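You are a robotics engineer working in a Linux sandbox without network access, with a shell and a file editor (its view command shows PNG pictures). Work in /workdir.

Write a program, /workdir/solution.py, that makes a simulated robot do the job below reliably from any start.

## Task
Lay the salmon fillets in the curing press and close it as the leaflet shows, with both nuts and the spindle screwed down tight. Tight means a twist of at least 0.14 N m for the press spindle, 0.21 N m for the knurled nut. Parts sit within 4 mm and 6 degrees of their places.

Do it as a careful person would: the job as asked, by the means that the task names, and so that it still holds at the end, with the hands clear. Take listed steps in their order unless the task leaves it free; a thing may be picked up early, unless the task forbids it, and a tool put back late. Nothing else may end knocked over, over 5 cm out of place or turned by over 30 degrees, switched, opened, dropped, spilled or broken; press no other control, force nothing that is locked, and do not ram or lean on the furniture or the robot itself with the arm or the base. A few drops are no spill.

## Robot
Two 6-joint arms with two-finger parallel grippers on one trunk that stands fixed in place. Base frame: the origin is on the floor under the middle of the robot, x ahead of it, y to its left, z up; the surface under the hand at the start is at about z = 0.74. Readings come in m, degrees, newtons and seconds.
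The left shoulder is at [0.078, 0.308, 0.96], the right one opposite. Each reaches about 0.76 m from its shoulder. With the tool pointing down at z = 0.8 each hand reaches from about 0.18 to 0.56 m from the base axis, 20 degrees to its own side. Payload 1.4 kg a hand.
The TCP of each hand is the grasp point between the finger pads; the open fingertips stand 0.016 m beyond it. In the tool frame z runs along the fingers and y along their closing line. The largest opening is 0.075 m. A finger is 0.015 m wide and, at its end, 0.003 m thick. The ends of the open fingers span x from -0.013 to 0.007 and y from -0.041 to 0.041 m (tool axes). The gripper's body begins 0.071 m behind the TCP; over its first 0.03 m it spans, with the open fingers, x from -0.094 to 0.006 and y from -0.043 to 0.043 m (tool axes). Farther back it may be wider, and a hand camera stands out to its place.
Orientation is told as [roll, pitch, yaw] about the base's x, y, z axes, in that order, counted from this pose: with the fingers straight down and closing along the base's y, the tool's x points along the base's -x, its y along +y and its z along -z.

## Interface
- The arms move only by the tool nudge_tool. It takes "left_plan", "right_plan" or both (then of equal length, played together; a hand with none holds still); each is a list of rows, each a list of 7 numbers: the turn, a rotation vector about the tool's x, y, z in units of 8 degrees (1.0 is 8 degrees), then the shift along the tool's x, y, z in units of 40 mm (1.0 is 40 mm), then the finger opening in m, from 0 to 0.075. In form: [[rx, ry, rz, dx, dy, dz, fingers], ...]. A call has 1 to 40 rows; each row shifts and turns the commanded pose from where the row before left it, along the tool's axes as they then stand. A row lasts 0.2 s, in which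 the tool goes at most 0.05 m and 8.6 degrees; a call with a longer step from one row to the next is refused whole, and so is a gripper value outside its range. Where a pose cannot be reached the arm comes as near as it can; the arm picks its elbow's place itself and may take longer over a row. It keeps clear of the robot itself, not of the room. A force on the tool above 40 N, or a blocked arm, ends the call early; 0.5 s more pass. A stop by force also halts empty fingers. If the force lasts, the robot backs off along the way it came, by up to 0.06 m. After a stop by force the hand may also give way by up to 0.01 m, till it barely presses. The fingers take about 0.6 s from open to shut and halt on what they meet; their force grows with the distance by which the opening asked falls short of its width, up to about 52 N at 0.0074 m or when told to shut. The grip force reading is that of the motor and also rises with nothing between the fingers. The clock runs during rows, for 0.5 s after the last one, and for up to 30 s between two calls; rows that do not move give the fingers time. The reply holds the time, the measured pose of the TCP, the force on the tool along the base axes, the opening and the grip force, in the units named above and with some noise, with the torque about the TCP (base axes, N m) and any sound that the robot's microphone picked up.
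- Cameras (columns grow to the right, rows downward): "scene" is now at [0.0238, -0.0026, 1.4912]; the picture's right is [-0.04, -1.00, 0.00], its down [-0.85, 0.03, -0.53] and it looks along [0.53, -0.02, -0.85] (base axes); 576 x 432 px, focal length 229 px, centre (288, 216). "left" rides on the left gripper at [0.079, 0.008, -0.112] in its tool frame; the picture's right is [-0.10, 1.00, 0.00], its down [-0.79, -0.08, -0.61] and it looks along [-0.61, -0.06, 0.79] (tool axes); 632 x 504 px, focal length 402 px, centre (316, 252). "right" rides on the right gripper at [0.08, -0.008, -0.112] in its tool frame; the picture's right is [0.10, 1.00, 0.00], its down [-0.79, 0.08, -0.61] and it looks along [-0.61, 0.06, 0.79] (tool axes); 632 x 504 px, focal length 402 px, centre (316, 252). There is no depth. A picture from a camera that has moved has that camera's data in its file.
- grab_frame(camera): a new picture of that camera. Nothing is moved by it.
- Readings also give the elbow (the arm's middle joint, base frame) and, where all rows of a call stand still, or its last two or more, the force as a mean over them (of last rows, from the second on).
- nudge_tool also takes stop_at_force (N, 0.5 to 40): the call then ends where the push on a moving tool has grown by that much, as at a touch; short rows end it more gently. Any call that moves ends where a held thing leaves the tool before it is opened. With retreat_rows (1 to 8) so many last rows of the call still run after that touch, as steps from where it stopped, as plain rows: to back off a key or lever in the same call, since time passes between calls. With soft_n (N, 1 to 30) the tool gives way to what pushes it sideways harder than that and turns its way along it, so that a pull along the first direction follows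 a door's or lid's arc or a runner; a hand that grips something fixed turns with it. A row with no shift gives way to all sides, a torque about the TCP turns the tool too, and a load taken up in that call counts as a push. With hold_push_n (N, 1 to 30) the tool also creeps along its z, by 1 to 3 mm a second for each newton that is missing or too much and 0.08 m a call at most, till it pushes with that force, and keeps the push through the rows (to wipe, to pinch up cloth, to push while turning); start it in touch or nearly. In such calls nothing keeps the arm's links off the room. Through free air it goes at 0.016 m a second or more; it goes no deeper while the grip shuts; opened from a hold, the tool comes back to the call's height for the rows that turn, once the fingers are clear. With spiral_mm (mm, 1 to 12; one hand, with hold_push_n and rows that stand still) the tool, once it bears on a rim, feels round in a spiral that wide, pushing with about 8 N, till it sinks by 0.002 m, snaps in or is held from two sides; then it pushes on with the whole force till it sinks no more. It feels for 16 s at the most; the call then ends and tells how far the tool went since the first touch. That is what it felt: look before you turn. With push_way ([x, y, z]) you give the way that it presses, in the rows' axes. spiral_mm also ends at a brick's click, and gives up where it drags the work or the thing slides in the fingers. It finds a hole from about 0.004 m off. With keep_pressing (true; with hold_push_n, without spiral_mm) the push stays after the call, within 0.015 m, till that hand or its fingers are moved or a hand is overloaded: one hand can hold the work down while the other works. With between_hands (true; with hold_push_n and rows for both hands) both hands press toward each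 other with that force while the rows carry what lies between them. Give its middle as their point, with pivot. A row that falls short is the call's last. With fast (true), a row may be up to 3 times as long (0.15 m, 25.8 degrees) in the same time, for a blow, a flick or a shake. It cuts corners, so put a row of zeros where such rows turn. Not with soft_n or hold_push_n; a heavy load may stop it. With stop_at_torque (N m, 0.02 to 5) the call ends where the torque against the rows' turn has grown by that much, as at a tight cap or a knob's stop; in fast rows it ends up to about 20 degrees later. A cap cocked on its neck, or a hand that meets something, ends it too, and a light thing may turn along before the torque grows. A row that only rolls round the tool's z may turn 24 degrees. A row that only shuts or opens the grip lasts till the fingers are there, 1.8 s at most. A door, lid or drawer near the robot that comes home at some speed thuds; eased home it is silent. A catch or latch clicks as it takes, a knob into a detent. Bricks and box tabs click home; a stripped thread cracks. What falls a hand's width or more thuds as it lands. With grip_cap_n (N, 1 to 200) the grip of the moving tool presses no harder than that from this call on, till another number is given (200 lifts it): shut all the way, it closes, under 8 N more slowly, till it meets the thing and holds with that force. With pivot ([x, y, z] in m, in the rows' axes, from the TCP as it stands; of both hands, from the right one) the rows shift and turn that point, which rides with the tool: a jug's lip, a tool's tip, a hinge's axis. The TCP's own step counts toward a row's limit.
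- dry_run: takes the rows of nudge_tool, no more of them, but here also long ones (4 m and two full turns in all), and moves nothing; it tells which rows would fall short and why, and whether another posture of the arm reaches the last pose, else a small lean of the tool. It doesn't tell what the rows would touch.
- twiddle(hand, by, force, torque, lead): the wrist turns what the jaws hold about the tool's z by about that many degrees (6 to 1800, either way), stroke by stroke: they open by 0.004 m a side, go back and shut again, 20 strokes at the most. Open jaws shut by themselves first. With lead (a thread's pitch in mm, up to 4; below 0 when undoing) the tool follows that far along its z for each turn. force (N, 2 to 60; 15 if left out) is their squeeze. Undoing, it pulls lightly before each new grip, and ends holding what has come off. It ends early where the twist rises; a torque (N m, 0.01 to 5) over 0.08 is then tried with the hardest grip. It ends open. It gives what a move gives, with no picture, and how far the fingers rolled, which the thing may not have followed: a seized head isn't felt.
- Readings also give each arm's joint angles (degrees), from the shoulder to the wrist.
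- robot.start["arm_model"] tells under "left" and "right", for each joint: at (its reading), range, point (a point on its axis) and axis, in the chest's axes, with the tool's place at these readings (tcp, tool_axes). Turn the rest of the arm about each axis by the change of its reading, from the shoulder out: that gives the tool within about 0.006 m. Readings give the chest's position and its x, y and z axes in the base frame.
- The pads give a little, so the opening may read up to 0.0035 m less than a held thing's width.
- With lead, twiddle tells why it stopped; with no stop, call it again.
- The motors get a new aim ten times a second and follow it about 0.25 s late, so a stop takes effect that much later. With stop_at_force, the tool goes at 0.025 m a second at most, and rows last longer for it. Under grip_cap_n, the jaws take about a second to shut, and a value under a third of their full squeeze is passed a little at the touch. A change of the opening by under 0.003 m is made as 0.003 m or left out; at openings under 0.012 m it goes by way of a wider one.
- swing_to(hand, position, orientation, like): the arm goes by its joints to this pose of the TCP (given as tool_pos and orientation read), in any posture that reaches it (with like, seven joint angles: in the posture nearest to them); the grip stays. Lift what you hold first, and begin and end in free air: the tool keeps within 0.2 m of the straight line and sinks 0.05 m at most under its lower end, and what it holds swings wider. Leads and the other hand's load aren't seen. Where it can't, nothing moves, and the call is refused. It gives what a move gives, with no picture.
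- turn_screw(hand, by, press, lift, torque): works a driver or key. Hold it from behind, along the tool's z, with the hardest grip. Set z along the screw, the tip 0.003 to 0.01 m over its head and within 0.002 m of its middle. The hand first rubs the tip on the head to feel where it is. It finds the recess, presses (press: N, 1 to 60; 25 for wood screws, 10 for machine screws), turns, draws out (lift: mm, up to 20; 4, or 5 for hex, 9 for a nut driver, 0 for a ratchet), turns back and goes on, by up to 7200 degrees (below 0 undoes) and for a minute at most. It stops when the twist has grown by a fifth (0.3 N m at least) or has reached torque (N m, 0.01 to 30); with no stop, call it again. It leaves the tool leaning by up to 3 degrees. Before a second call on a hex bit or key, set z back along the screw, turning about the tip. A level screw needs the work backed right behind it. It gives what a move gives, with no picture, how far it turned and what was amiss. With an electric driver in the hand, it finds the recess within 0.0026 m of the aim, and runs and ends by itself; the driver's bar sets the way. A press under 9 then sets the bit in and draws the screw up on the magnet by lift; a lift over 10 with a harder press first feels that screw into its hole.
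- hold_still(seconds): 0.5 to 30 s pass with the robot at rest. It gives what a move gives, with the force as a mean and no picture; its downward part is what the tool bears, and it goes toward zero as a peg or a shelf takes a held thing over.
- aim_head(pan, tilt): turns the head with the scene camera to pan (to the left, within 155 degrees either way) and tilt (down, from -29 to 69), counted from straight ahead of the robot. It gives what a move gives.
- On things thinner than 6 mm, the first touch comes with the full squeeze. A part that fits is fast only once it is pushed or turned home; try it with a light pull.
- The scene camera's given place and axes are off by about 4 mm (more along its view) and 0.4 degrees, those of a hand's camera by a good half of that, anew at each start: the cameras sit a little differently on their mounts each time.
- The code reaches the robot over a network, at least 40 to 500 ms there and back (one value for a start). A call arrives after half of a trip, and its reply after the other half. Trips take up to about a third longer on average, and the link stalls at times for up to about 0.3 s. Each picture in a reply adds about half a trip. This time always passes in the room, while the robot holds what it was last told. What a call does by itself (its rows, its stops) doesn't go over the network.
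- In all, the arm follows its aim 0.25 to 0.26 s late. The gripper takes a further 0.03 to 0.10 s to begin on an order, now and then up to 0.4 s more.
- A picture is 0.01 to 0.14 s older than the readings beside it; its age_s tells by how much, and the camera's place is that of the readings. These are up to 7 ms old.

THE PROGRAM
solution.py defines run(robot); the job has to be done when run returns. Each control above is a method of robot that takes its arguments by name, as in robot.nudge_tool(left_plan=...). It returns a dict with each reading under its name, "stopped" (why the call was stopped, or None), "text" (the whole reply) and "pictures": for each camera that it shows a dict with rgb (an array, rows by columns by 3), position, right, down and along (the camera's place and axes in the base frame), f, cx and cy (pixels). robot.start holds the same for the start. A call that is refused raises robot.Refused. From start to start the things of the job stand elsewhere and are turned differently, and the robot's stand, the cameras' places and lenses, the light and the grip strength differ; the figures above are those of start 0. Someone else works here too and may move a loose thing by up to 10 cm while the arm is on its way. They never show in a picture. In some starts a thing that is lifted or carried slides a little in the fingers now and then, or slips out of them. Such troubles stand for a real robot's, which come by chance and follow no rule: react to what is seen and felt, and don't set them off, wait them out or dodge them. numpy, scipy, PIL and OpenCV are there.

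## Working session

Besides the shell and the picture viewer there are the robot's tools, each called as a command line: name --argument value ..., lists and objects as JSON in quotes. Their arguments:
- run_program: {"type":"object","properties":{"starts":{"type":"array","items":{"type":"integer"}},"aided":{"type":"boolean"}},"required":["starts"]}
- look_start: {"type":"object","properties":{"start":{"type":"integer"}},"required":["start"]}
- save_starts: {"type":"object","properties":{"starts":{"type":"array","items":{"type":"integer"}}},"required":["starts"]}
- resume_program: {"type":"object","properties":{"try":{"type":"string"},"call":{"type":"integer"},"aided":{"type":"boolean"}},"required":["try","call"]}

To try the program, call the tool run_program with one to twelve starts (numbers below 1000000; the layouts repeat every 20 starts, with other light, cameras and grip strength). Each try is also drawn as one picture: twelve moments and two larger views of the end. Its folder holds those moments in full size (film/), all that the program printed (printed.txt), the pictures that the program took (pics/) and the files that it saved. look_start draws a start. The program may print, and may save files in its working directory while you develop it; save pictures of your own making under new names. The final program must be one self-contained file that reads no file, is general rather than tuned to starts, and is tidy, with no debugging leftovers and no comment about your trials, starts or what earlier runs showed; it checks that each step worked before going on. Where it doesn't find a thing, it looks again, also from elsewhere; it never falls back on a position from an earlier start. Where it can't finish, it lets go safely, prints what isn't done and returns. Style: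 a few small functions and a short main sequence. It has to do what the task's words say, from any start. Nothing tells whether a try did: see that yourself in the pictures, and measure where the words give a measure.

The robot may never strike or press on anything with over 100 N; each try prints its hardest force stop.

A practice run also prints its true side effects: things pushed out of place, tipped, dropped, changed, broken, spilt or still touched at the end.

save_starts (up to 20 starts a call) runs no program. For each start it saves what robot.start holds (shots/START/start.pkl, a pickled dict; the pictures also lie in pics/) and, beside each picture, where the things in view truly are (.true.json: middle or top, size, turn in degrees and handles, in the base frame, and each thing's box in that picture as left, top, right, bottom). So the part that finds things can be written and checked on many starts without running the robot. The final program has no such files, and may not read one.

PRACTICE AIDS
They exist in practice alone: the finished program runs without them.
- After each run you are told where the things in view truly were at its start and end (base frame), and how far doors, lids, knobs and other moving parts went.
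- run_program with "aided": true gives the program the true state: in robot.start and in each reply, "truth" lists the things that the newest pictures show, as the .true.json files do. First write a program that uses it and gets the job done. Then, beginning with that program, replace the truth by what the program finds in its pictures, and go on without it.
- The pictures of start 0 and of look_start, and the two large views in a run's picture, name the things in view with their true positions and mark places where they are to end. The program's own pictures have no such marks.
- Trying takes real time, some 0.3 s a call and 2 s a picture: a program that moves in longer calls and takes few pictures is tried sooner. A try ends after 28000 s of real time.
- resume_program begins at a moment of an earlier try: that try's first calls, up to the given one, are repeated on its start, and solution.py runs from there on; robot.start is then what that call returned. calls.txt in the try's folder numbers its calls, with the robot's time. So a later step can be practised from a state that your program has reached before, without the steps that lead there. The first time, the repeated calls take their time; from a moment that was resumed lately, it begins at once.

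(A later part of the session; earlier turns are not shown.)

```bash
cd /workdir && cat src/b_see.py src/d_world.py
```

```text
# ---------------------------------------------------------------- what is believed, and how surely

class Belief:
    """The joint covariance of everything that is estimated. Each node corrects itself by a slice of the state."""

    def __init__(self):
        self.nodes, self.cov = [], np.zeros((0, 0))

    def add(self, node, sigma):
        node.at = np.arange(len(sigma)) + len(self.cov)
        self.cov = np.pad(self.cov, (0, len(sigma)))
        self.nodes.append(node)
        self.loosen(node.at, sigma)

    def loosen(self, at, sigma, keep=0.):
        """Keeps only a share of what is known about these states."""
        self.cov[at] *= keep
        self.cov[:, at] *= keep
        self.cov[at, at] += (1 - keep ** 2) * np.square(sigma)

    def reset(self, node, sigma, axes=np.eye(3)):
        """Forgets what was known of a pose; its doubt is now sigma along these axes."""
        self.loosen(node.at, np.zeros(6))
        A = adjoint(frame(axes))
        self.cov[np.ix_(node.at, node.at)] = A @ np.diag(sigma ** 2) @ A.T

    def widen(self, node, sigma):
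        self.cov[node.at, node.at] += sigma ** 2

    def fuse(self, H, info, evidence):
        gain = self.cov @ H.T @ inv(np.eye(6) + info @ H @ self.cov @ H.T)
        step = gain @ evidence
        for node in self.nodes:
            node.correct(step[node.at])
        self.cov -= gain @ info @ H @ self.cov
        self.cov = (self.cov + self.cov.T) / 2


class Thing:
    """A part. Its place counts from its carrier: the hand that holds it, or the base once it is in the press."""

    def __init__(self, kind):
        self.kind, self.place, self.carrier = kind, shift(z=-1), None

    @property
    def held(self):
        return isinstance(self.carrier, Chain)

    @property
    def pose(self):
        return self.carrier.pose @ self.place if self.carrier else self.place

    def sensitivity(self):
        return adjoint(self.pose)

    def correct(self, step):
        self.place = self.place @ twist(step)


class Head:
    """The scene camera."""
    SIGMA = spread((4, 4, 7), .4)

    def __init__(self, belief):
        self.name, self.error, self.told, self.white = 'scene', np.zeros(6), np.eye(4), None
        belief.add(self, self.SIGMA)

    @property
    def camera(self):
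        return self.told @ twist(self.error)

    def take_place(self, told):
        self.told = told

    def sensitivity(self):
        return adjoint(self.camera)

    def correct(self, step):
        self.error += step


# ---------------------------------------------------------------- pictures

# The share of an outline that lies on edges, the error of its pose, and what the picture tells of that error.
Fit = collections.namedtuple('Fit', 'share error info evidence')


class Sight:
    """What the camera of an arm or of the head has in view."""

    def __init__(self, picture, owner):
        self.owner, self.f, self.centre = owner, picture['f'], np.array([picture['cx'], picture['cy']]) - .5
        self.free = np.pad(np.ones(np.array(picture['rgb'].shape[:2]) - 6, np.uint8), 3)

    def pixels(self, points):
        """Where points in the camera's frame show."""
        return points[..., :2] / np.maximum(points[..., 2:], .01) * self.f + self.centre

    def project(self, points):
        """Where points of the room show."""
        return self.pixels(apply(inv(self.owner.camera), points))

    def sample(self, image, pixels):
        x, y = (np.clip(np.round(pixels[..., i]).astype(int), 0, image.shape[1 - i] - 1) for i in (0, 1))
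        return image[y, x]

    def cover(self, points):
        """Masks a convex body, given in the camera's frame."""
        hull = cv2.convexHull(np.round(self.pixels(points)).astype(np.int32))
        cv2.fillConvexPoly(self.free, hull, 0)
        cv2.polylines(self.free, [hull], True, 0, 6)

    def visible(self, points, things):
        """Which points of the room are in plain view."""
        camera = self.owner.camera
        local = apply(inv(camera), points)
        k = np.flatnonzero((local[:, 2] > .03) & (self.sample(self.free, self.pixels(local)) > 0))
        for thing in things:
            if len(k):
                back = inv(thing.pose)
                k = k[~thing.kind.hides(apply(back, camera[:3, 3]), apply(back, points[k]))]
        return k

    def outline(self, thing, things):
        """The thing's edge points in view and their directions, in its own frame."""
        pose, rows = thing.pose, thing.kind.edges
        C = inv(self.owner.camera) @ pose
        points, along, n1, n2 = (rows[:, i:i + 3] for i in (0, 3, 6, 9))
        rays = inv(C)[:3, 3] - points
        first, second = (rays * n1).sum(1) > 0, (rays * n2).sum(1) > 0
        out = np.where((first == second)[:, None], n1 + n2, np.cross(along, rays))
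        out *= (np.sign((out * (n1 + n2)).sum(1)) / (norm(out, axis=1) + 1e-9))[:, None]
        points = points + out * rows[:, 13:]
        k = np.flatnonzero(np.where(rows[:, 12] > 0, first != second, first | second))
        cells = np.round(self.pixels(apply(C, points[k])) / 2.5).astype(int) @ [1, 9999]
        k = k[np.unique(cells, return_index=True)[1]]
        if thing.kind is SPINDLE:
            k = k[~thing.kind.hides(inv(C)[:3, 3], (points + .0025 * out - rays)[k])]
        k = k[self.visible(apply(pose, points[k]), [t for t in things if t is not thing or not rows[0, 12]])]
        return points[k], along[k]

    def trace(self, points, along, C):
        """Pixels, normals, and how the edges move along their normals as the thing shifts and turns."""
        local = apply(C, points)
        pixels = self.pixels(local)
        tangent = self.pixels(local + 1e-4 * along @ C[:3, :3].T) - pixels
        n = tangent[:, ::-1] * [1, -1] / (norm(tangent, axis=1, keepdims=True) + 1e-9)
        g = self.f / local[:, 2:] * np.c_[n, -(n * local[:, :2]).sum(1) / local[:, 2]] @ C[:3, :3]
        return pixels, n, np.c_[g, np.cross(points, g)]

    def trust(self, thing, count):
        """The weight of an outline point. Neighbours err alike, so many of them tell no more than a dozen."""
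        blur = thing.kind.rough / 1000 * self.f / norm(thing.pose[:3, 3] - self.owner.camera[:3, 3])
        return 12 / max(count, 40) / (.1 + blur ** 2)


class View(Sight):
    """A picture."""

    def __init__(self, picture, owner):
        super().__init__(picture, owner)
        self.rgb, self.tints = picture['rgb'], None
        U, _, V = np.linalg.svd(np.c_[picture['right'], picture['down'], picture['along']])
        owner.take_place(frame(U @ V, picture['position']))
        smooth = cv2.GaussianBlur(self.rgb.astype(np.float32) + 25, (0, 0), .8)
        grey = smooth.mean(2, keepdims=True)
        self.image = grey + 2 * (smooth - grey)
        gx, gy = (cv2.Sobel(self.image, cv2.CV_32F, *o, scale=.125) / grey for o in ((1, 0), (0, 1)))
        xx, xy, yy = (gx * gx).mean(2), (gx * gy).mean(2), (gy * gy).mean(2)
        size = np.sqrt(xx + yy) + 1e-6
        self.grain = np.dstack([xx - yy, 2 * xy]) / (size * (size + .03))[..., None]

    def blank(self, image, things):
        """The image with the hand and these things wiped out."""
        image = image * self.free
        for thing in things:
            local = apply(inv(self.owner.camera) @ thing.pose, skin_of(thing.kind.body, .02))
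            if (local[:, 2] > .03).any():
                cv2.fillConvexPoly(image, cv2.convexHull(self.pixels(local[local[:, 2] > .03]).round().astype(np.int32)), 0)
        return image

    def edges(self, pixels, n, reach):
        """The offset along n to the likeliest edge, and its contrast."""
        d = np.arange(-reach - 1, reach + 1.01, .5)
        line = pixels[:, None] + n[:, None] * d[:, None]
        profile = sum(cv2.remap(self.image, (line + o * n[:, None, ::-1] * [1, -1]).astype(np.float32), None,
                                cv2.INTER_LINEAR, borderMode=cv2.BORDER_REPLICATE) for o in (-1, 0, 1))
        slope = np.sqrt(((profile[:, 2:] - profile[:, :-2]) ** 2).mean(2))
        peak = (slope[:, 1:-1] >= slope[:, 2:]) & (slope[:, 1:-1] > slope[:, :-2])
        contrast = peak * slope[:, 1:-1] / profile[:, 2:-2].mean(2)
        i, j = np.arange(len(n)), (np.sqrt(contrast) * np.exp(-(d[2:-2] / reach) ** 2)).argmax(1)
        a, b, c = slope[i, j], slope[i, j + 1], slope[i, j + 2]
        offset = d[j + 2] + .25 * (a - c) / np.minimum(a - 2 * b + c, -1e-9) * peak[i, j]
        return offset, contrast[i, j] * self.sample(self.free, pixels)

    def slide(self, points, along, C, cov, reach):
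        """Tries likely poses and shifts in the picture; gives the pixels where the outline lies best on edges."""
        grain = cv2.GaussianBlur(self.grain * self.free[..., None], (0, 0), .8 + reach / 40)
        grain = np.pad(grain, ((reach, reach), (reach, reach), (0, 0)))
        middle = self.pixels(apply(C, points)).mean(0)
        far = np.hypot(*np.ogrid[-reach:reach + 1, -reach:reach + 1]) / reach
        draws = np.random.default_rng(0).multivariate_normal(np.zeros(6), cov, min(reach, 40), check_valid='ignore')
        best = (-np.inf, None)
        for error in [np.zeros(6), *draws]:
            pixels, n, _ = self.trace(points, along, C @ twist(error))
            pixels += middle - pixels.mean(0)
            k = np.flatnonzero(self.sample(self.free, pixels))[::1 + len(n) // 150]
            score = np.zeros(far.shape)
            for (x, y), (a, b) in zip(np.round(pixels[k]).astype(int), n[k]):
                score += grain[y:y + 2 * reach + 1, x:x + 2 * reach + 1] @ np.float32([a * a - b * b, 2 * a * b])
            score = score / (len(k) + 1) - .06 * far ** 2
            if score.max() > best[0]:
                best = score.max(), pixels + np.unravel_index(score.argmax(), score.shape)[::-1] - reach
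        return best[1]

    def refine(self, points, along, C, prior, error, reaches):
        """Draws the outline onto the nearest edges."""
        for reach in reaches:
            pixels, n, J = self.trace(points, along, C @ twist(error))
            offset, contrast = self.edges(pixels, n, reach)
            weight = np.minimum(contrast / .06, 1) ** 2 / (1 + (offset / (.4 * reach)) ** 2) ** 2
            info = J.T @ (J * weight[:, None])
            evidence = J.T @ (weight * offset) + info @ error
            error = solve(info + prior, evidence)
        return Fit(np.mean(np.minimum(contrast / .03, 1) ** 2 * (abs(offset) < 1.2)), error, info, evidence)

    def fit(self, points, along, C, cov):
        """Fits an outline whose pose C is off by cov, from where it is and from where it slides to."""
        prior, error = inv(cov), np.zeros(6)
        J = self.trace(points, along, C)[2]
        doubt = np.sqrt(((J @ cov) * J).sum(1).max())
        reaches = (8, 8, 6, 5, 4, 3, 3, 2, 2)[0 if doubt > 8 else 3 if doubt > 3 else 5:]
        fits = [self.refine(points, along, C, prior, error, reaches)]
        if doubt > 1.2 and fits[0].share < .93:
            goal = self.slide(points, along, C, cov, int(min(3 * doubt + 2, 90)))
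            for _ in range(3):
                pixels, n, J = self.trace(points, along, C @ twist(error))
                error = error + solve(J.T @ J + prior, J.T @ ((goal - pixels) * n).sum(1) - prior @ error)
            fits.append(self.refine(points, along, C, prior, error, reaches))
        return max(fits, key=lambda fit: fit.share - .003 * fit.error @ prior @ fit.error)


# ---------------------------------------------------------------- finding and following the parts

# Mean and spread of log(R/G), log(B/G) and log(G), counted from the table's grey.
COLOURS = {
    'table': ((0, -.01, -.1), (.03, .05, .3)), 'wood': ((.19, -.34, 0), (.05, .09, .35)),
    'blue': ((-.27, .6, -.5), (.15, .25, .5)), 'white': ((.015, -.07, .38), (.04, .05, .16)),
    'salmon': ((.7, -.78, -.35), (.2, .22, .4)), 'yellow': ((.1, -.8, .25), (.06, .25, .22)),
    'green': ((-.14, -.63, .2), (.09, .2, .45)), 'linen': ((.06, -.16, .15), (.04, .05, .17)),
    'red': ((.95, -.1, -.8), (.3, .2, .5)), 'black': ((0, -.05, -1.4), (.1, .12, .45)),
    'brass': ((.3, -1.05, -.35), (.12, .3, .45)), 'steel': ((.05, -.11, -.35), (.04, .07, .3))}
SLOPES = np.array([(s * np.cos(a), s * np.sin(a)) for s in np.arange(0, .45, .03) for a in np.arange(24) * np.pi / 12])


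class World:
    """The parts as far as they are known, and a grid of places on the table."""

    def __init__(self):
        self.belief, self.things, self.rim = Belief(), [], None
        self.grid = np.array([(x, y, TABLE) for x in np.arange(.2, .92, .004) for y in np.arange(-.7, .7, .004)])

    def of(self, kind):
        return [thing for thing in self.things if thing.kind is kind]

    def add(self, kind):
        thing = Thing(kind)
        self.belief.add(thing, np.ones(6))
        return thing

    def forget(self, thing):
        self.things = [other for other in self.things if other is not thing]

    def find_table(self, view):
        """Cuts the grid down to the table's top."""
        grey = view.sample(self.tint(view, 'table'), view.project(self.grid)) > .5
        grey = cv2.erode(grey.reshape(len(np.unique(self.grid[:, 0])), -1).astype(np.uint8), np.ones((3, 3)))
        _, labels, stats, _ = cv2.connectedComponentsWithStats(grey)
        large = 1 + np.flatnonzero(stats[1:, cv2.CC_STAT_AREA] > .1 * stats[1:, cv2.CC_STAT_AREA].max())
        box = cv2.boxPoints(cv2.minAreaRect(cv2.findNonZero(np.isin(labels, large).astype(np.uint8))))
        self.grid = self.grid[cv2.fillConvexPoly(0 * grey, box.round().astype(np.int32), 1).ravel() > 0]
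        self.rim = cv2.convexHull(np.float32(self.grid[:, :2]))

    def ground(self, points, without=None):
        """The height of whatever lies topmost at these places."""
        z = np.full(len(points), TABLE)
        for thing in self.things:
            if thing is not without and not thing.held and lean(thing.pose) < 5 and thing.kind.bears:
                local = apply(inv(thing.pose), points)
                for x, y, a, b, _, _, top in thing.kind.solids[thing.kind.solids[:, 2:4].min(1) > .015]:
                    inside = (abs(local[:, 0] - x) < a) & (abs(local[:, 1] - y) < b)
                    z[inside] = np.maximum(z[inside], thing.pose[2, 3] + top)
        return z

    def rested(self, thing, T):
        """The pose that the thing takes when it is let down at T, and whether the ground there is uneven."""
        if lean(T) > 45 or thing.kind.radius > .08:
            return T, False
        foot = apply(level(T, 0), skin_of(thing.kind.body * [1, 1, 1, 1, 1, 0, 0], .003))
        ground = self.ground(foot, thing)
        heights = (ground - SLOPES @ (foot - T[:3, 3])[:, :2].T).max(1)
        best = np.argmin(heights + .002 * norm(SLOPES, axis=1))
        tipped = twist([0, 0, 0, SLOPES[best, 1], -SLOPES[best, 0], 0])
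        return shift(T[0, 3], T[1, 3], heights[best]) @ tipped @ spin('z', heading(T[:3, 0])), np.ptp(ground) > .003

    def lay(self, thing, T, mm, degrees):
        """Takes the thing to be lying at about T."""
        thing.place, uneven = self.rested(thing, T)
        z, tilt = (1.5, 6) if uneven else (1, 2) if lean(T) > 45 else (.5 if T[2, 3] > TABLE + .002 else .2, .25)
        self.belief.reset(thing, spread((mm, mm, z), (tilt, tilt, degrees)), thing.place[:3, :3].T)
        if thing.kind is SPINDLE:
            self.belief.cov[thing.at[5], thing.at[5]] = .1

    def hand_over(self, thing, carrier, pose, sigma):
        """The thing is now at this pose, give or take sigma along the room's axes, and moves with the carrier."""
        thing.place, thing.carrier = inv(carrier.pose) @ pose if carrier else pose, carrier
        self.belief.reset(thing, sigma, pose[:3, :3].T)

    def attach(self, thing, arm, site):
        """The thing is now between the fingers, which draw the site to their middle and square it up."""
        held = inv(arm.tool) @ thing.pose @ site
        turn = np.cross(held[:3, 1], [0, 1, 0])
        held = shift(held[0, 3], 0, held[2, 3]) @ twist([0, 0, 0, *turn]) @ frame(held[:3, :3])
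        self.hand_over(thing, arm, arm.tool @ held @ inv(site), spread(.5, .6))
        self.unsettle(thing, 1 + 15 * norm(turn), 1.5)

    def unrest(self, thing, mm, degrees):
        """The covariance of a slide and turn: about the pads if the thing is held, else on its ground."""
        if thing.held:
            A = adjoint(inv(thing.place) @ shift(z=.008))
            sigma = spread((mm, mm / 4, mm), (degrees / 4, degrees, degrees / 4))
        else:
            A, tip = adjoint(frame(thing.pose[:3, :3].T)), .4 * (thing.kind in SITES and thing.pose[2, 3] > TABLE + .002)
            sigma = spread((mm, mm, mm * tip), np.array([tip, tip, 1]) * degrees / max(1, thing.kind.radius / .06))
        return A @ np.diag(sigma ** 2) @ A.T

    def unsettle(self, thing, mm, degrees):
        self.belief.cov[np.ix_(thing.at, thing.at)] += self.unrest(thing, mm, degrees)

    def coupling(self, view, thing):
        """How the thing's pose in the camera depends on the state."""
        H = np.zeros((6, len(self.belief.cov)))
        A = adjoint(inv(thing.pose))
        H[:, thing.at] = np.eye(6)
        H[:, view.owner.at] -= A @ view.owner.sensitivity()
        if thing.carrier:
            H[:, thing.carrier.at] += A @ thing.carrier.sensitivity()
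        return H

    def tint(self, view, colour):
        """Each pixel's likelihood of having that colour."""
        if view.tints is None:
            shade = np.log(cv2.GaussianBlur(view.rgb, (0, 0), .5).astype(np.float32) + 8)
            shade = shade @ np.float32([[1, 0, 0], [-1, -1, 1], [0, 1, 0]])
            bare = self.grid[::23][(abs(self.grid[::23, :2] - [.56, 0]) < [.24, .45]).all(1)]
            bare = bare[view.visible(bare, self.things)]
            if view.owner.white is None or len(bare) > 250:
                view.owner.white = np.median(view.sample(shade, view.project(bare)), 0)
            odds = {name: (1 + (((shade - view.owner.white - np.float32(mean)) / np.float32(sd)) ** 2).sum(2) / 6) ** -5
                    for name, (mean, sd) in COLOURS.items()}
            total = sum(odds.values()) + .003
            view.tints = {name: p / total for name, p in odds.items()}
        return sum(view.tints[name] for name in colour.split())

    def match(self, view, thing, outline, doubt=0):
        """Fits the thing's outline in the view. Gives how well it fits and the update called for."""
        H, C = self.coupling(view, thing), inv(view.owner.camera) @ thing.pose
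        fit = view.fit(*outline, C, H @ self.belief.cov @ H.T + np.diag(spread(.1, .05) ** 2) + doubt)
        floor = np.diag((thing.kind.rough / 1500 / np.repeat([1, thing.kind.radius], 3)) ** 2)
        weight = inv(np.eye(6) / view.trust(thing, len(outline[0])) + fit.info @ floor)
        return fit.share, (H, weight @ fit.info, weight @ fit.evidence)

    def measure(self, view, thing, least=.55):
        """Updates the belief from the thing's outline. Gives how well that fits, or None if it is hidden.
        The thing is taken to have slid only where that fits clearly better."""
        outline = view.outline(thing, self.things)
        count, slid = len(outline[0]), (0, 0)
        if count < 10:
            return None
        share, update = self.match(view, thing, outline)
        for slide in ((3, 6), (7, 18))[:(count > 40) * (1 + (thing.held or thing.kind is BASE))]:
            needed = max(share + .05 + 1 / count ** .5, .62)
            if needed < .95 and (other := self.match(view, thing, outline, self.unrest(thing, *slide)))[0] > needed:
                (share, update), slid = other, slide
        if share > least:
            self.unsettle(thing, *slid)
            self.belief.fuse(*update)
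        return share

    def review(self, view):
        """Measures the things in view, the plainest first. Gives how well each fits."""
        counts = {thing: len(view.outline(thing, self.things)[0]) / thing.kind.rough ** .5 for thing in self.things}
        shares = {thing: self.measure(view, thing) for thing in sorted(counts, key=counts.get)[::-1] if counts[thing]}
        return {thing: share for thing, share in shares.items() if share is not None}

    def places(self, view, thing, near):
        """Poses at which the picture has the thing's colour and not round it, best first."""
        kind = thing.kind
        grid = self.grid if near is None else self.grid[norm(self.grid[:, :2] - near[:2], axis=1) < .14]
        grid = np.c_[grid[:, :2], self.ground(grid, thing)][::1 + 2 * (kind.radius > .08)]
        tint = view.blank(self.tint(view, kind.colour), [
            t for t in self.things if t is not thing and (t.kind.colour in kind.colour or t.kind is LEAFLET)])
        x, y, a, b, r, z0, z1 = kind.body
        z, gap = (z0 + z1) / 2, .005 + .4 * (z1 - z0)
        inner = np.random.default_rng(0).permutation(skin_of((x, y, .9 * a, .9 * b, .9 * r, z, z), a / 4))[:80]
        ring = skin_of((x, y, a + gap, b + gap, r + gap, z, z), a / 3)
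        ring = np.unique(ring[kind.distance(ring) > .9 * gap], axis=0)
        found, stances = [], kind.stances()
        for T in stances:
            def seen(spots, points):
                return view.sample(tint, view.project(spots[:, None] + apply(T, points))).mean(1)
            spots = grid[seen(grid, inner[:6]) > .15]
            score = seen(spots, inner) - seen(spots, ring)
            for _ in range(1 + 6 // len(stances)):
                if score.max(initial=0) > .12:
                    spot = spots[score.argmax()]
                    found.append((score.max(), shift(*spot) @ T))
                    score[norm(spots - spot, axis=1) < .012] = 0
        found.sort(key=lambda item: -item[0])
        return [item for item in found if item[0] > .5 * found[0][0]][:26 if kind is SPINDLE else 7]

    def find(self, view, thing, near=None):
        """Searches the picture for the thing, anywhere or near a place."""
        before, trials = (thing.place, self.belief.cov.copy()), []
        least = .4 if isinstance(view.owner, Head) else .68
        for score, T in self.places(view, thing, near):
            self.lay(thing, T, 4, 5)
            outline = view.outline(thing, self.things)
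            share, update = self.match(view, thing, outline) if len(outline[0]) >= 10 else (0, None)
            if share > least and score + 1.5 * share > 1.2:
                trials.append(((score + 1.5 * share - 1) * len(outline[0]) ** .5, T, update))
        if not trials:
            thing.place, self.belief.cov = before
            return False
        _, T, update = max(trials, key=lambda trial: trial[0])
        self.lay(thing, T, 30, 10)
        self.belief.fuse(*update)
        self.unsettle(thing, 700 * norm(T[:3, 3] - view.owner.camera[:3, 3]) / view.f, 2)
        self.things += [thing] * (thing not in self.things)
        return True
```

```bash
cd /workdir && cat src/e_move.py src/f_plan.py
```

```text
# ---------------------------------------------------------------- moving the arms

class Arm(Chain):
    """An arm that goes to true poses. Its joints stick, so the aim leads each joint by its play,
    and by what the joint was last seen to trail."""
    PLAY = np.array([.07, .28, .1, .6, .5, .5])
    TRAIL = np.array([.4, .5, .5, 2.5, 2.5, 1.5])
    LARGE = np.array([1, 1, 1, 0, 0, 0])

    def __init__(self, robot, name, belief):
        super().__init__(name, belief)
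        self.robot, self.opening, self.load, self.grip, self.other = robot, OPEN, None, None, None
        self.home = hand_pose((.22, .48 * self.side, 1.03), 48 * self.side, 10)
        self.sample = robot.start['pictures'][name]
        self.read(robot.start)
        self.aim, self.way, self.trail, self.touching = self.q, np.zeros(6), np.zeros(6), False

    @property
    def holding(self):
        return self.width > .4 * self.grip.width

    def read(self, reply):
        R = Rotation.from_euler('xyz', reply[f'{self.name}_orientation'], degrees=True).as_matrix()
        self.q = self.solve(frame(R, reply[f'{self.name}_tool_pos']) @ DOWNWARD)[0]
        self.width = reply[f'{self.name}_width']
        self.force, self.torque = (np.array(reply[f'{self.name}_{key}']) for key in ('force', 'wrist_torque'))

    def rows(self, aims):
        poses = [self.links(q)[6] for q in (self.aim, *aims)]
        for A, B in zip(poses, poses[1:]):
            x = untwist(inv(A) @ B)
            steps = [A, *between(A, B, 1 + int(max(norm(x[:3]) / .048, np.degrees(norm(x[3:])) / 8.4)))]
            for x in (untwist(inv(a) @ b) for a, b in zip(steps, steps[1:])):
                yield np.r_[np.degrees(x[3:]) / 8, x[:3] / .04, self.opening].tolist()

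    def send(self, aims, **options):
        """Plays joint aims as rows. Gives why they were stopped, if they were."""
        before, rows = self.q, list(self.rows(aims))
        for first in range(0, len(rows), 40):
            reply = self.robot.nudge_tool(**{f'{self.name}_plan': rows[first:first + 40]}, **options)
            if reply['stopped']:
                break
        self.read(reply)
        self.aim = self.q if reply['stopped'] else aims[-1]
        keep = np.exp(-norm(self.q - before) / 40)
        self.error[16:] *= keep
        self.belief.loosen(self.at[16:], self.REST, keep)
        return reply['stopped']

    def paced(self, path, step):
        """Joint aims from here along a path, a step or 7 degrees apart."""
        fine, cost = [self.q], [0]
        for goal in path:
            for q in np.linspace(fine[-1], goal, 2 + int(abs(goal - fine[-1]).max() / 3))[1:]:
                x = untwist(inv(self.links(fine[-1])[6]) @ self.links(q)[6])
                cost.append(cost[-1] + max(norm(x[:3]) / step, np.degrees(norm(x[3:])) / 7, 1e-6))
                fine.append(q)
        marks = np.linspace(0, cost[-1], int(cost[-1]) + 2)
        points = np.transpose([np.interp(marks, cost, column) for column in np.transpose(fine)])
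        aims, changes = [], np.diff(points, axis=0)
        for change, q in zip([changes[0], *changes], points):
            self.way = np.where(abs(change) > .02, np.sign(change), self.way)
            aims.append(q + self.PLAY * self.way + self.trail)
        return aims

    def follow(self, path, step, touch=False, rest=3, **options):
        """Goes along a path of joint angles and comes to rest, in free air or in touch with something,
        which bends the arm. Gives whether it came to the path's end."""
        aims = self.paced(path, step)
        stopped = self.send(aims + aims[-1:] * rest, **options)
        if touch or self.touching:
            self.belief.cov[self.at[16:], self.at[16:]] += (1.5 * self.REST) ** 2
        elif rest and not stopped:
            self.trail = np.clip(self.aim - self.q - self.PLAY * self.way, -self.TRAIL, self.TRAIL)
        self.touching = touch
        if stopped and not any(word in stopped for word in ('short', 'torque')):
            raise Trouble(f'the {self.name} arm was stopped: {stopped}')
        return not stopped

    def line(self, *goals):
        """The joint angles along straight lines through these poses."""
        path = [self.joints(T) for A, B in zip((self.tool, *goals), goals) for x in [untwist(inv(A) @ B)]
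                for T in between(A, B, 1 + int(max(norm(x[:3]) / .01, norm(x[3:]) / .1)))]
        if path[-1] is None:
            raise Trouble(f'the {self.name} arm cannot reach that far')
        return [q for q in path if q is not None]

    def glide(self, goal, step=.01, touch=False):
        self.follow(self.line(goal), step, touch)

    def slope(self, points):
        """How points of the hand move with the joints (m per degree), in rows of three."""
        axes = np.radians(self.sensitivity()[:, :6].T)
        return np.vstack([(axes[:, :3] + np.cross(axes[:, 3:], p)).T for p in apply(self.tool, points)])

    def creep(self, point, moves, touch=False):
        """Shifts a point of the hand through small offsets with the large joints alone, which stick least."""
        steps = np.linalg.pinv(self.slope([point]) * self.LARGE, 1e-3)
        self.follow([self.q + steps @ move for move in moves], .003, touch)

    def miss(self, goal, points):
        """How far points of the hand are from where they are with the tool at the goal; height counts half."""
        return (apply(goal, points) - apply(self.tool, points)) * [1, 1, .5]

    def trim(self, goal, points, within):
        """Works the miss off by small steps, with the wrist only while the hand's bearing is wrong."""
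        for tries in range(8):
            miss, J = self.miss(goal, points), self.slope(points) * np.tile([1, 1, .5], len(points))[:, None]
            large, whole = (solve(K.T @ K + 1e-8 * np.eye(6), K.T @ miss.ravel()) for K in (J * self.LARGE, J))
            left = norm(miss - (J @ large).reshape(-1, 3), axis=1).max()
            if left > within * (1 + .4 * tries) and tries < 4:
                self.follow(self.line(goal) if abs(whole).max() > 2 else [self.q + whole], .01)
            elif norm((J @ large).reshape(-1, 3).mean(0)) > within * (.7 + .08 * tries):
                self.follow([self.q + large], .01)
            else:
                return

    def jaws(self, opening, **options):
        self.opening = float(min(opening, OPEN))
        self.send([self.aim] * 2, **options)

    def let_go(self, opening):
        """Takes the aim back to where the arm is, so that it does not spring, and opens."""
        self.trail = np.zeros(6)
        self.send([self.q] * 2)
        self.jaws(opening)

    def view(self):
        view = View(self.robot.grab_frame(camera=self.name)['pictures'][self.name], self)
        self.mask_hand(view)
        self.other.mask_hand(view)
        return view


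# ---------------------------------------------------------------- clearance, grips and routes

@functools.cache
def hand_spheres(opening):
    """Spheres on the gripper, in the tool's frame: rows of x, y, z, radius and the clearance wanted."""
    points = []
    for side in ENDS:
        sections = finger(opening, side)
        for z in np.r_[0:2:.5, 2:9.01:.5]:
            a, b, c, d = sections[int(min(z, 8))] * (1 - z + int(min(z, 8))) + sections[int(min(z, 8)) + 1] * (z - int(min(z, 8)))
            count = 2 + int((a - d)[0] / .009)
            points += [*np.linspace(a, d, count), *np.linspace(b, c, count)]
    points += [*(skin_of(slab(100, 86, -90, -71, '', x=-44)[0], .013))]
    spheres = np.vstack([np.c_[points, np.zeros(len(points))],
                         np.linspace([-.044, 0, -.115, .03], [-.044, 0, -.166, .03], 4),
                         np.linspace([-.015, 0, -.115, .008], [.07, 0, -.112, .008], 8),
                         [[.08, y, -.112, .017] for y in (-.008, .008)]])
    return np.c_[spheres, .002 + .045 * np.minimum(norm(spheres[:, :3] - [0, 0, .016], axis=1), .2)]


def arm_spheres(arm, q, opening, load):
    """The same for the whole arm and its load, in the room."""
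    links = arm.stance() @ arm.links(q + arm.slack(q))
    hand = hand_spheres(round(opening, 3))
    limbs = np.vstack([apply(links[4], [[.03, 0, 0], [.06, 0, 0]]), apply(links[3], [[0, 0, 0], [0, 0, -.04]]),
                       apply(links[2], np.linspace([.06, 0, .06], [.22, 0, .06], 6))])
    parts = [np.c_[apply(links[6], hand[:, :3]), hand[:, 3:]], np.c_[limbs, np.tile([.036, .01], (len(limbs), 1))]]
    if load:
        skin = apply(links[6] @ load.place, load.kind.skin)
        parts.append(np.c_[skin, np.tile([0, .004], (len(skin), 1))])
    return np.vstack(parts)


class Space:
    """An arm's obstacles: the table, the parts, one of which may be left out, and the other hand unless it makes way."""

    def __init__(self, world, arm, without=None, beside=False):
        bodies = [(thing.kind, thing.pose) for thing in world.things if thing is not without and thing.holder is not arm]
        self.arm, self.bodies = arm, [(kind, T[:3, 3], inv(T)) for kind, T in bodies + [(HAND, arm.other.tool)] * beside]

    def gaps(self, spheres):
        """The distance to each near obstacle, as a share of what is wanted."""
        points, radii, wanted = spheres[:, :3], spheres[:, 3], spheres[:, 4]
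        low, high = points.min(0), points.max(0)
        gaps = [((points[:, 2] - TABLE - radii) / wanted).min()]
        for kind, centre, back in self.bodies:
            if norm(centre - np.clip(centre, low, high)) < kind.radius + .06:
                local = apply(back, points)
                k = (abs(local - kind.box[0]) - kind.box[1]).max(1) < radii + 3 * wanted
                if k.any():
                    gaps.append(((kind.distance(local[k]) - radii[k]) / wanted[k]).min())
        return np.array(gaps)

    def crowding(self, q, opening):
        gaps = self.gaps(arm_spheres(self.arm, q, opening, None))
        return (np.maximum(0, 2.5 - gaps) ** 3).sum() / 4 if gaps.min() > .4 else np.inf


def strain(q):
    """The cost of a posture near the arm's limits."""
    if q is None:
        return np.inf
    return (max(0, 50 - q[2]) / 25) ** 2 + (q[5] / 120) ** 2 * .3 + (q[5] / 120) ** 8 + ((q[4] - 90) / 80) ** 4 + (q[3] / 90) ** 8


def best_pose(space, poses, openings, limit, spare):
    """The cheapest of these tool poses that has room and some reach to spare: cost, index, opening."""
    arm, best = space.arm, (limit, None, None)
    for cost, i, q in sorted((strain(q), i, q) for i, q in enumerate(map(arm.joints, poses))):
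        if cost >= best[0]:
            break
        if arm.joints(shift(spare[0], 0, spare[1]) @ poses[i]) is not None:
            best = min([best] + [(cost + space.crowding(q, opening), i, opening) for opening in openings], key=lambda b: b[0])
    return best


def sites(width, low, high, spots=((0, 0),), turns=(0,), cost=0):
    """Where a part is gripped (mm): at spots, across a width, with the fingertips down to low and the pads
    touching up to high. At turn 0 the fingers close along the part's y."""
    return [(cost + (x / 60) ** 2 * (len(spots) > 1), shift(x / 1000, y / 1000, (low + high) / 2000) @ spin('z', turn),
             width / 1000, (high - low) / 1000) for x, y in spots for turn in turns]


HOVER = .035
PAD = np.array([(x, 0, z) for z in range(-4, 17, 2) for x in np.linspace(np.interp(-z, -FINGER_Z, FINGER_BACK), 6.8, 5)]) / 1000
TILTS = (-30, -15, 0, 10, 20, 30, 38, 45, 50, 54, 58)
SITES = {
    DISH: sites(2.5, 12, 36, [(x, 57.75) for x in (-30, 0, 30)], (0, 180)) + sites(2.5, 12, 36, [(90.75, 0)], (90, 270), 1),
    RACK: sites(3, 32, 58, [(84.2, 0)], (90, 270)) + sites(32, 32, 58, [(84.2, 0)], (0, 180), 1),
    SACHET: sites(22, 3, 16, [(x, 0) for x in (-12, 0, 12)]),
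    FILLET: [site for x in (0, -8, 8, -16, 16) for low in (4, 8, 12) for site in sites(48, low, 24, [(x, 0)], cost=(x / 7) ** 2 + low / 8)],
    LEMON: sites(42, 2, 10), CUCUMBER: sites(41, 2, 10), CAP: sites(37, 2, 14),
    PLATE: sites(27.5, 10, 26, turns=range(0, 180, 15)),
    BEAM: sites(38, 2, 20, [(x, 0) for x in (-95, -75, -50, -25, 0, 25, 50, 75, 95)]),
    COLLAR: sites(28, 1.5, 9), NUT: sites(30, 4, 16), SPINDLE: sites(44, 60, 75, turns=(0, 15, 30, 45))}
LYING_SITES = sites(44, 14, 34, [(5, 0)], (0, 180))
Grip = collections.namedtuple('Grip', 'cost site tool width')
Plan = collections.namedtuple('Plan', 'arm grip opening turn')


@functools.cache
def grip_at(depth, tilt, swing):
    """The tool's pose in a site's frame, tilted about the closing line, which is level but may be swung."""
    R = spin('z', swing) @ spin('y', -tilt) @ DOWNWARD
    pad = apply(R, PAD)
    middle = pad[pad[:, 2] < pad[:, 2].min() + depth].mean(0)
    return shift(-middle[0], -middle[1], -depth / 2 - pad[:, 2].min()) @ R


def grips(thing, rough):
    """Ways to hold the thing, cheapest first, with the site and the tool in the thing's frame. Rough ones are swung."""
    kind, pose = thing.kind, thing.pose
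    base, places = np.eye(4), SITES[kind]
    if lean(pose) > 45:
        base, places = inv(pose) @ shift(*apply(pose, [0, 0, .0625])[:2], TABLE) @ spin('z', heading(pose[:3, 2])), LYING_SITES
    swings = (0, -15, 15, -30, 30, -42, 42) if rough and kind in (FILLET, SACHET, SPINDLE) else (0,)
    return sorted((Grip(cost + (tilt / 45) ** 2 + (tilt < 0) + (swing / 15) ** 2, base @ site,
                        base @ site @ grip_at(depth, tilt, swing), width + .0004 * abs(swing))
                   for cost, site, width, depth in places for tilt in TILTS for swing in swings), key=lambda grip: grip.cost)


def choose(world, arms, thing, goal, limit=30):
    """The best way to take the thing and bring it to the goal; without a goal, just to get hold of it."""
    spaces, best = [(Space(world, arm), Space(world, arm, thing)) for arm in arms], None
    alike = [spin('z', turn) for turn in range(0, 360, thing.kind.period or 15)]
    turns = alike[:1] if lean(thing.pose) > 45 else alike
    for grip, (here, there) in itertools.product(grips(thing, goal is None), spaces):
        if grip.cost >= limit:
            break
        openings = [min(grip.width + gap, OPEN) for gap in (.007, .013, .022)]
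        cost, k, opening = best_pose(here, [thing.pose @ turn @ grip.tool for turn in turns], openings, limit - grip.cost, (.002, .02))
        if k is None:
            continue
        grip, j = Grip(grip.cost + cost, turns[k] @ grip.site, turns[k] @ grip.tool, grip.width), 0
        if goal is not None:
            cost, j, _ = best_pose(there, [goal @ turn @ grip.tool for turn in alike], [grip.width + .006], limit - grip.cost, (.006, .05))
            grip = grip._replace(cost=grip.cost + cost)
        if j is not None:
            limit, best = grip.cost, Plan(here.arm, grip, opening, alike[j])
    return best


def awkward(arm, kind, T):
    """The cost of a place on the table: things lie best at a handy distance, pointing at the shoulder."""
    way = T[:3, 3] - arm.shoulder
    turn = wrap(heading(T[:3, 2 if lean(T) > 45 else 0]) - heading(way), 360 if kind is SPINDLE else kind.period or 1)
    return ((norm(way[:2]) - .38) / .08) ** 2 + (turn / 35) ** 2


def elbow_room(world, space, kind, T):
    """The least distance of a thing at T from the table's edge and from other things."""
    skin = apply(T, kind.skin)
    inside = min(cv2.pointPolygonTest(world.rim, p[:2], True) for p in apply(T, skin_of(kind.body, 1)))
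    return min(inside, .02 * space.gaps(np.c_[skin, np.tile([0, .02], (len(skin), 1))])[1:].min(initial=3))


def free_spot(world, arm):
    """The best place on the table for the arm's load."""
    thing, space, best = arm.load, Space(world, arm), (np.inf, None)
    rest = min((thing.kind.rests[0] @ spin('z', side - heading(thing.place[1])) for side in (90, 270)),
               key=lambda T: (T @ inv(thing.place))[2, 2])
    spots = [shift(*arm.shoulder[:2], TABLE) @ spin('z', azimuth) @ shift(radius) @ spin('z', turn) @ rest
             for radius in np.arange(.3, .62, .04) for azimuth in range(-50, 51, 10) for turn in range(0, 360, 20)]
    for cost, i in sorted((awkward(arm, thing.kind, T), i) for i, T in enumerate(spots)):
        q = arm.joints(shift(z=.004) @ spots[i] @ inv(thing.place)) if cost < best[0] else None
        if cost + strain(q) < best[0] and (room := elbow_room(world, space, thing.kind, spots[i])) > .008:
            cost += strain(q) + max(0, 3 - room / .012) ** 2 + space.crowding(q, arm.width + .008)
            best = min(best, (cost, spots[i]), key=lambda item: item[0])
    if best[1] is None:
        raise Trouble(f'there is no place to set the {thing.kind.name} down')
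    return best[1]


def touches(arm, point, rolls):
    """Tool poses that set the closed fingertips' lowest edge on a point."""
    for tilt, roll, aside in itertools.product((25, 35, 45, 52, 57, 61, 65), rolls, (0, -25, 25, -50, 50)):
        T = hand_pose((0, 0, 0), heading(point - arm.shoulder) + aside, tilt, roll)
        tips = apply(T, [finger(0, side)[0] for side in ENDS]).reshape(-1, 3)
        yield shift(*point - tips[tips[:, 2] < tips[:, 2].min() + .0005].mean(0)) @ T


def pulls(arm, thing):
    """Ways to draw a thing with the fingertips: a cost, the point where they catch it and the legs of their path.
    The beam is hooked by a hole, other things behind their far edge or as near to that as the arm gets."""
    def leg(degrees, length):
        return spin('z', degrees)[:3, 0] * length
    if thing.kind is BEAM:
        ways = [leg(degrees, length) for degrees in range(0, 360, 30) for length in (.05, .1, .15)]
        for end, first, second in itertools.product(ENDS, ways, ways):
            if first @ second > 0:
                yield 10 * (norm(first) + norm(second)), apply(thing.pose, [end * STUD_X / 1000, 0, .02]), (first, second)
        return
    skin = apply(thing.pose, np.vstack([skin_of(size, .003) for size in thing.kind.solids]))
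    middle = skin.mean(0)
    for aside, short, length in itertools.product((0, -25, 25, -50, 50), np.arange(0, .045, .007), (.03, .05, .08)):
        way = leg(heading(arm.shoulder - middle) + aside, 1)
        strip = skin[abs(np.cross(skin - middle, way)[:, 2]) < .005]
        point = middle + way * (((strip - middle) @ way).min() - .008 + short)
        yield 200 * short + (aside / 30) ** 2, np.r_[point[:2], strip[:, 2].max()], (way * length,)


def trail(thing, point, legs):
    """The poses that the thing takes as it is drawn; the beam follows its hook like a trailer."""
    T, poses = thing.pose, []
    for step in (leg / count for leg in legs for count in [round(norm(leg) / .01)] for _ in range(count)):
        tail = (T[:3, 3] - point) * [1, 1, 0]
        turn = np.degrees(np.cross(step, tail)[2] / norm(tail) / .19) if thing.kind is BEAM else 0
        T, point = shift(*point + step) @ spin('z', turn) @ shift(*-point) @ T, point + step
        poses.append(T)
    return poses


def choose_pull(world, arms, thing):
    """The pull that leaves the thing handiest: the arm, the tool's pose at the catch, the legs, the thing's last pose."""
    spaces, starts = {arm: Space(world, arm, thing) for arm in arms}, {}
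    options = [(cost + awkward(arm, thing.kind, poses[-1]), arm, point, legs, poses) for arm in arms
               for cost, point, legs in pulls(arm, thing) if norm((point - arm.shoulder)[:2]) < .77
               for poses in [trail(thing, point, legs)]]
    least = min(.005, elbow_room(world, spaces[arms[0]], thing.kind, thing.pose) - .001)
    for _, arm, point, legs, poses in sorted(options, key=lambda option: option[0]):
        space = spaces[arm]

        def cost(T):
            q = arm.joints(T)
            return np.inf if q is None or arm.joints(shift(z=.012) @ T) is None else strain(q) + space.crowding(q, 0)
        if (key := (arm, *point)) not in starts:
            found = [(cost(T), T) for T in touches(arm, point, (0, -45, 45) + (-90, 90) * (thing.kind is not BEAM))]
            starts[key] = [T for c, T in sorted(found, key=lambda item: item[0]) if c < np.inf]
        if starts[key] and all(elbow_room(world, space, thing.kind, T) > least for T in poses[::-1]):
            for T in starts[key][:12]:
                if all(cost(shift(*move) @ T) < np.inf for move in np.cumsum(np.repeat(legs, 3, 0) / 3, 0)):
                    return arm, T, legs, poses[-1]
    raise Trouble(f'the {thing.kind.name} is out of reach')


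def climb(arm, T, z):
    """Joint angles on the way from T up to the height z, drawing back as far as the reach asks."""
    path, back = [], 0
    for rise in np.linspace(0, z - T[2, 3], 2 + int((z - T[2, 3]) / .02))[1:] if z > T[2, 3] else []:
        while (q := arm.joints(shift(-back, 0, rise) @ T)) is None or q[2] < 26:
            back += .005
            if back > .2:
                return None
        path.append(q)
    return path


def above(arm, T, height):
    """The pose that the arm comes to when it climbs from T."""
    path = climb(arm, T, T[2, 3] + height)
    if path is None:
        raise Trouble(f'the {arm.name} arm cannot reach that far')
    return arm.true_pose(path[-1])


def route(world, arm, goal):
    """The lowest clear way to a pose, up, across and down: joint angles, and a step for each leg."""
    space, end, best = Space(world, arm, beside=True), arm.joints(goal), (-np.inf, None)
    if end is None:
        raise Trouble(f'the {arm.name} arm cannot reach that far')

    def room(path):
        return min((space.gaps(arm_spheres(arm, q, max(arm.width, arm.opening), arm.load)).min() for q in path), default=9)
    for z in TABLE + np.array([0, .09, .13, .17, .21, .25, .29, .33]):
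        up, down = climb(arm, arm.tool, z), climb(arm, goal, z)
        if up is not None and down is not None:
            a, b = ([arm.q] + up)[-1], ([end] + down)[-1]
            worth = min(room(np.linspace(a, b, 3 + int(abs(b - a).max() / 2.5))), 4 * room(up + down), 3)
            if worth > best[0]:
                best = worth, ([*up, b, *down[-2::-1], end], [.02] * len(up) + [.04] + [.02] * max(1, len(down)))
            if worth == 3:
                break
    if best[0] < 1:
        raise Trouble(f'the {arm.name} arm has no clear way')
    return best[1]
```

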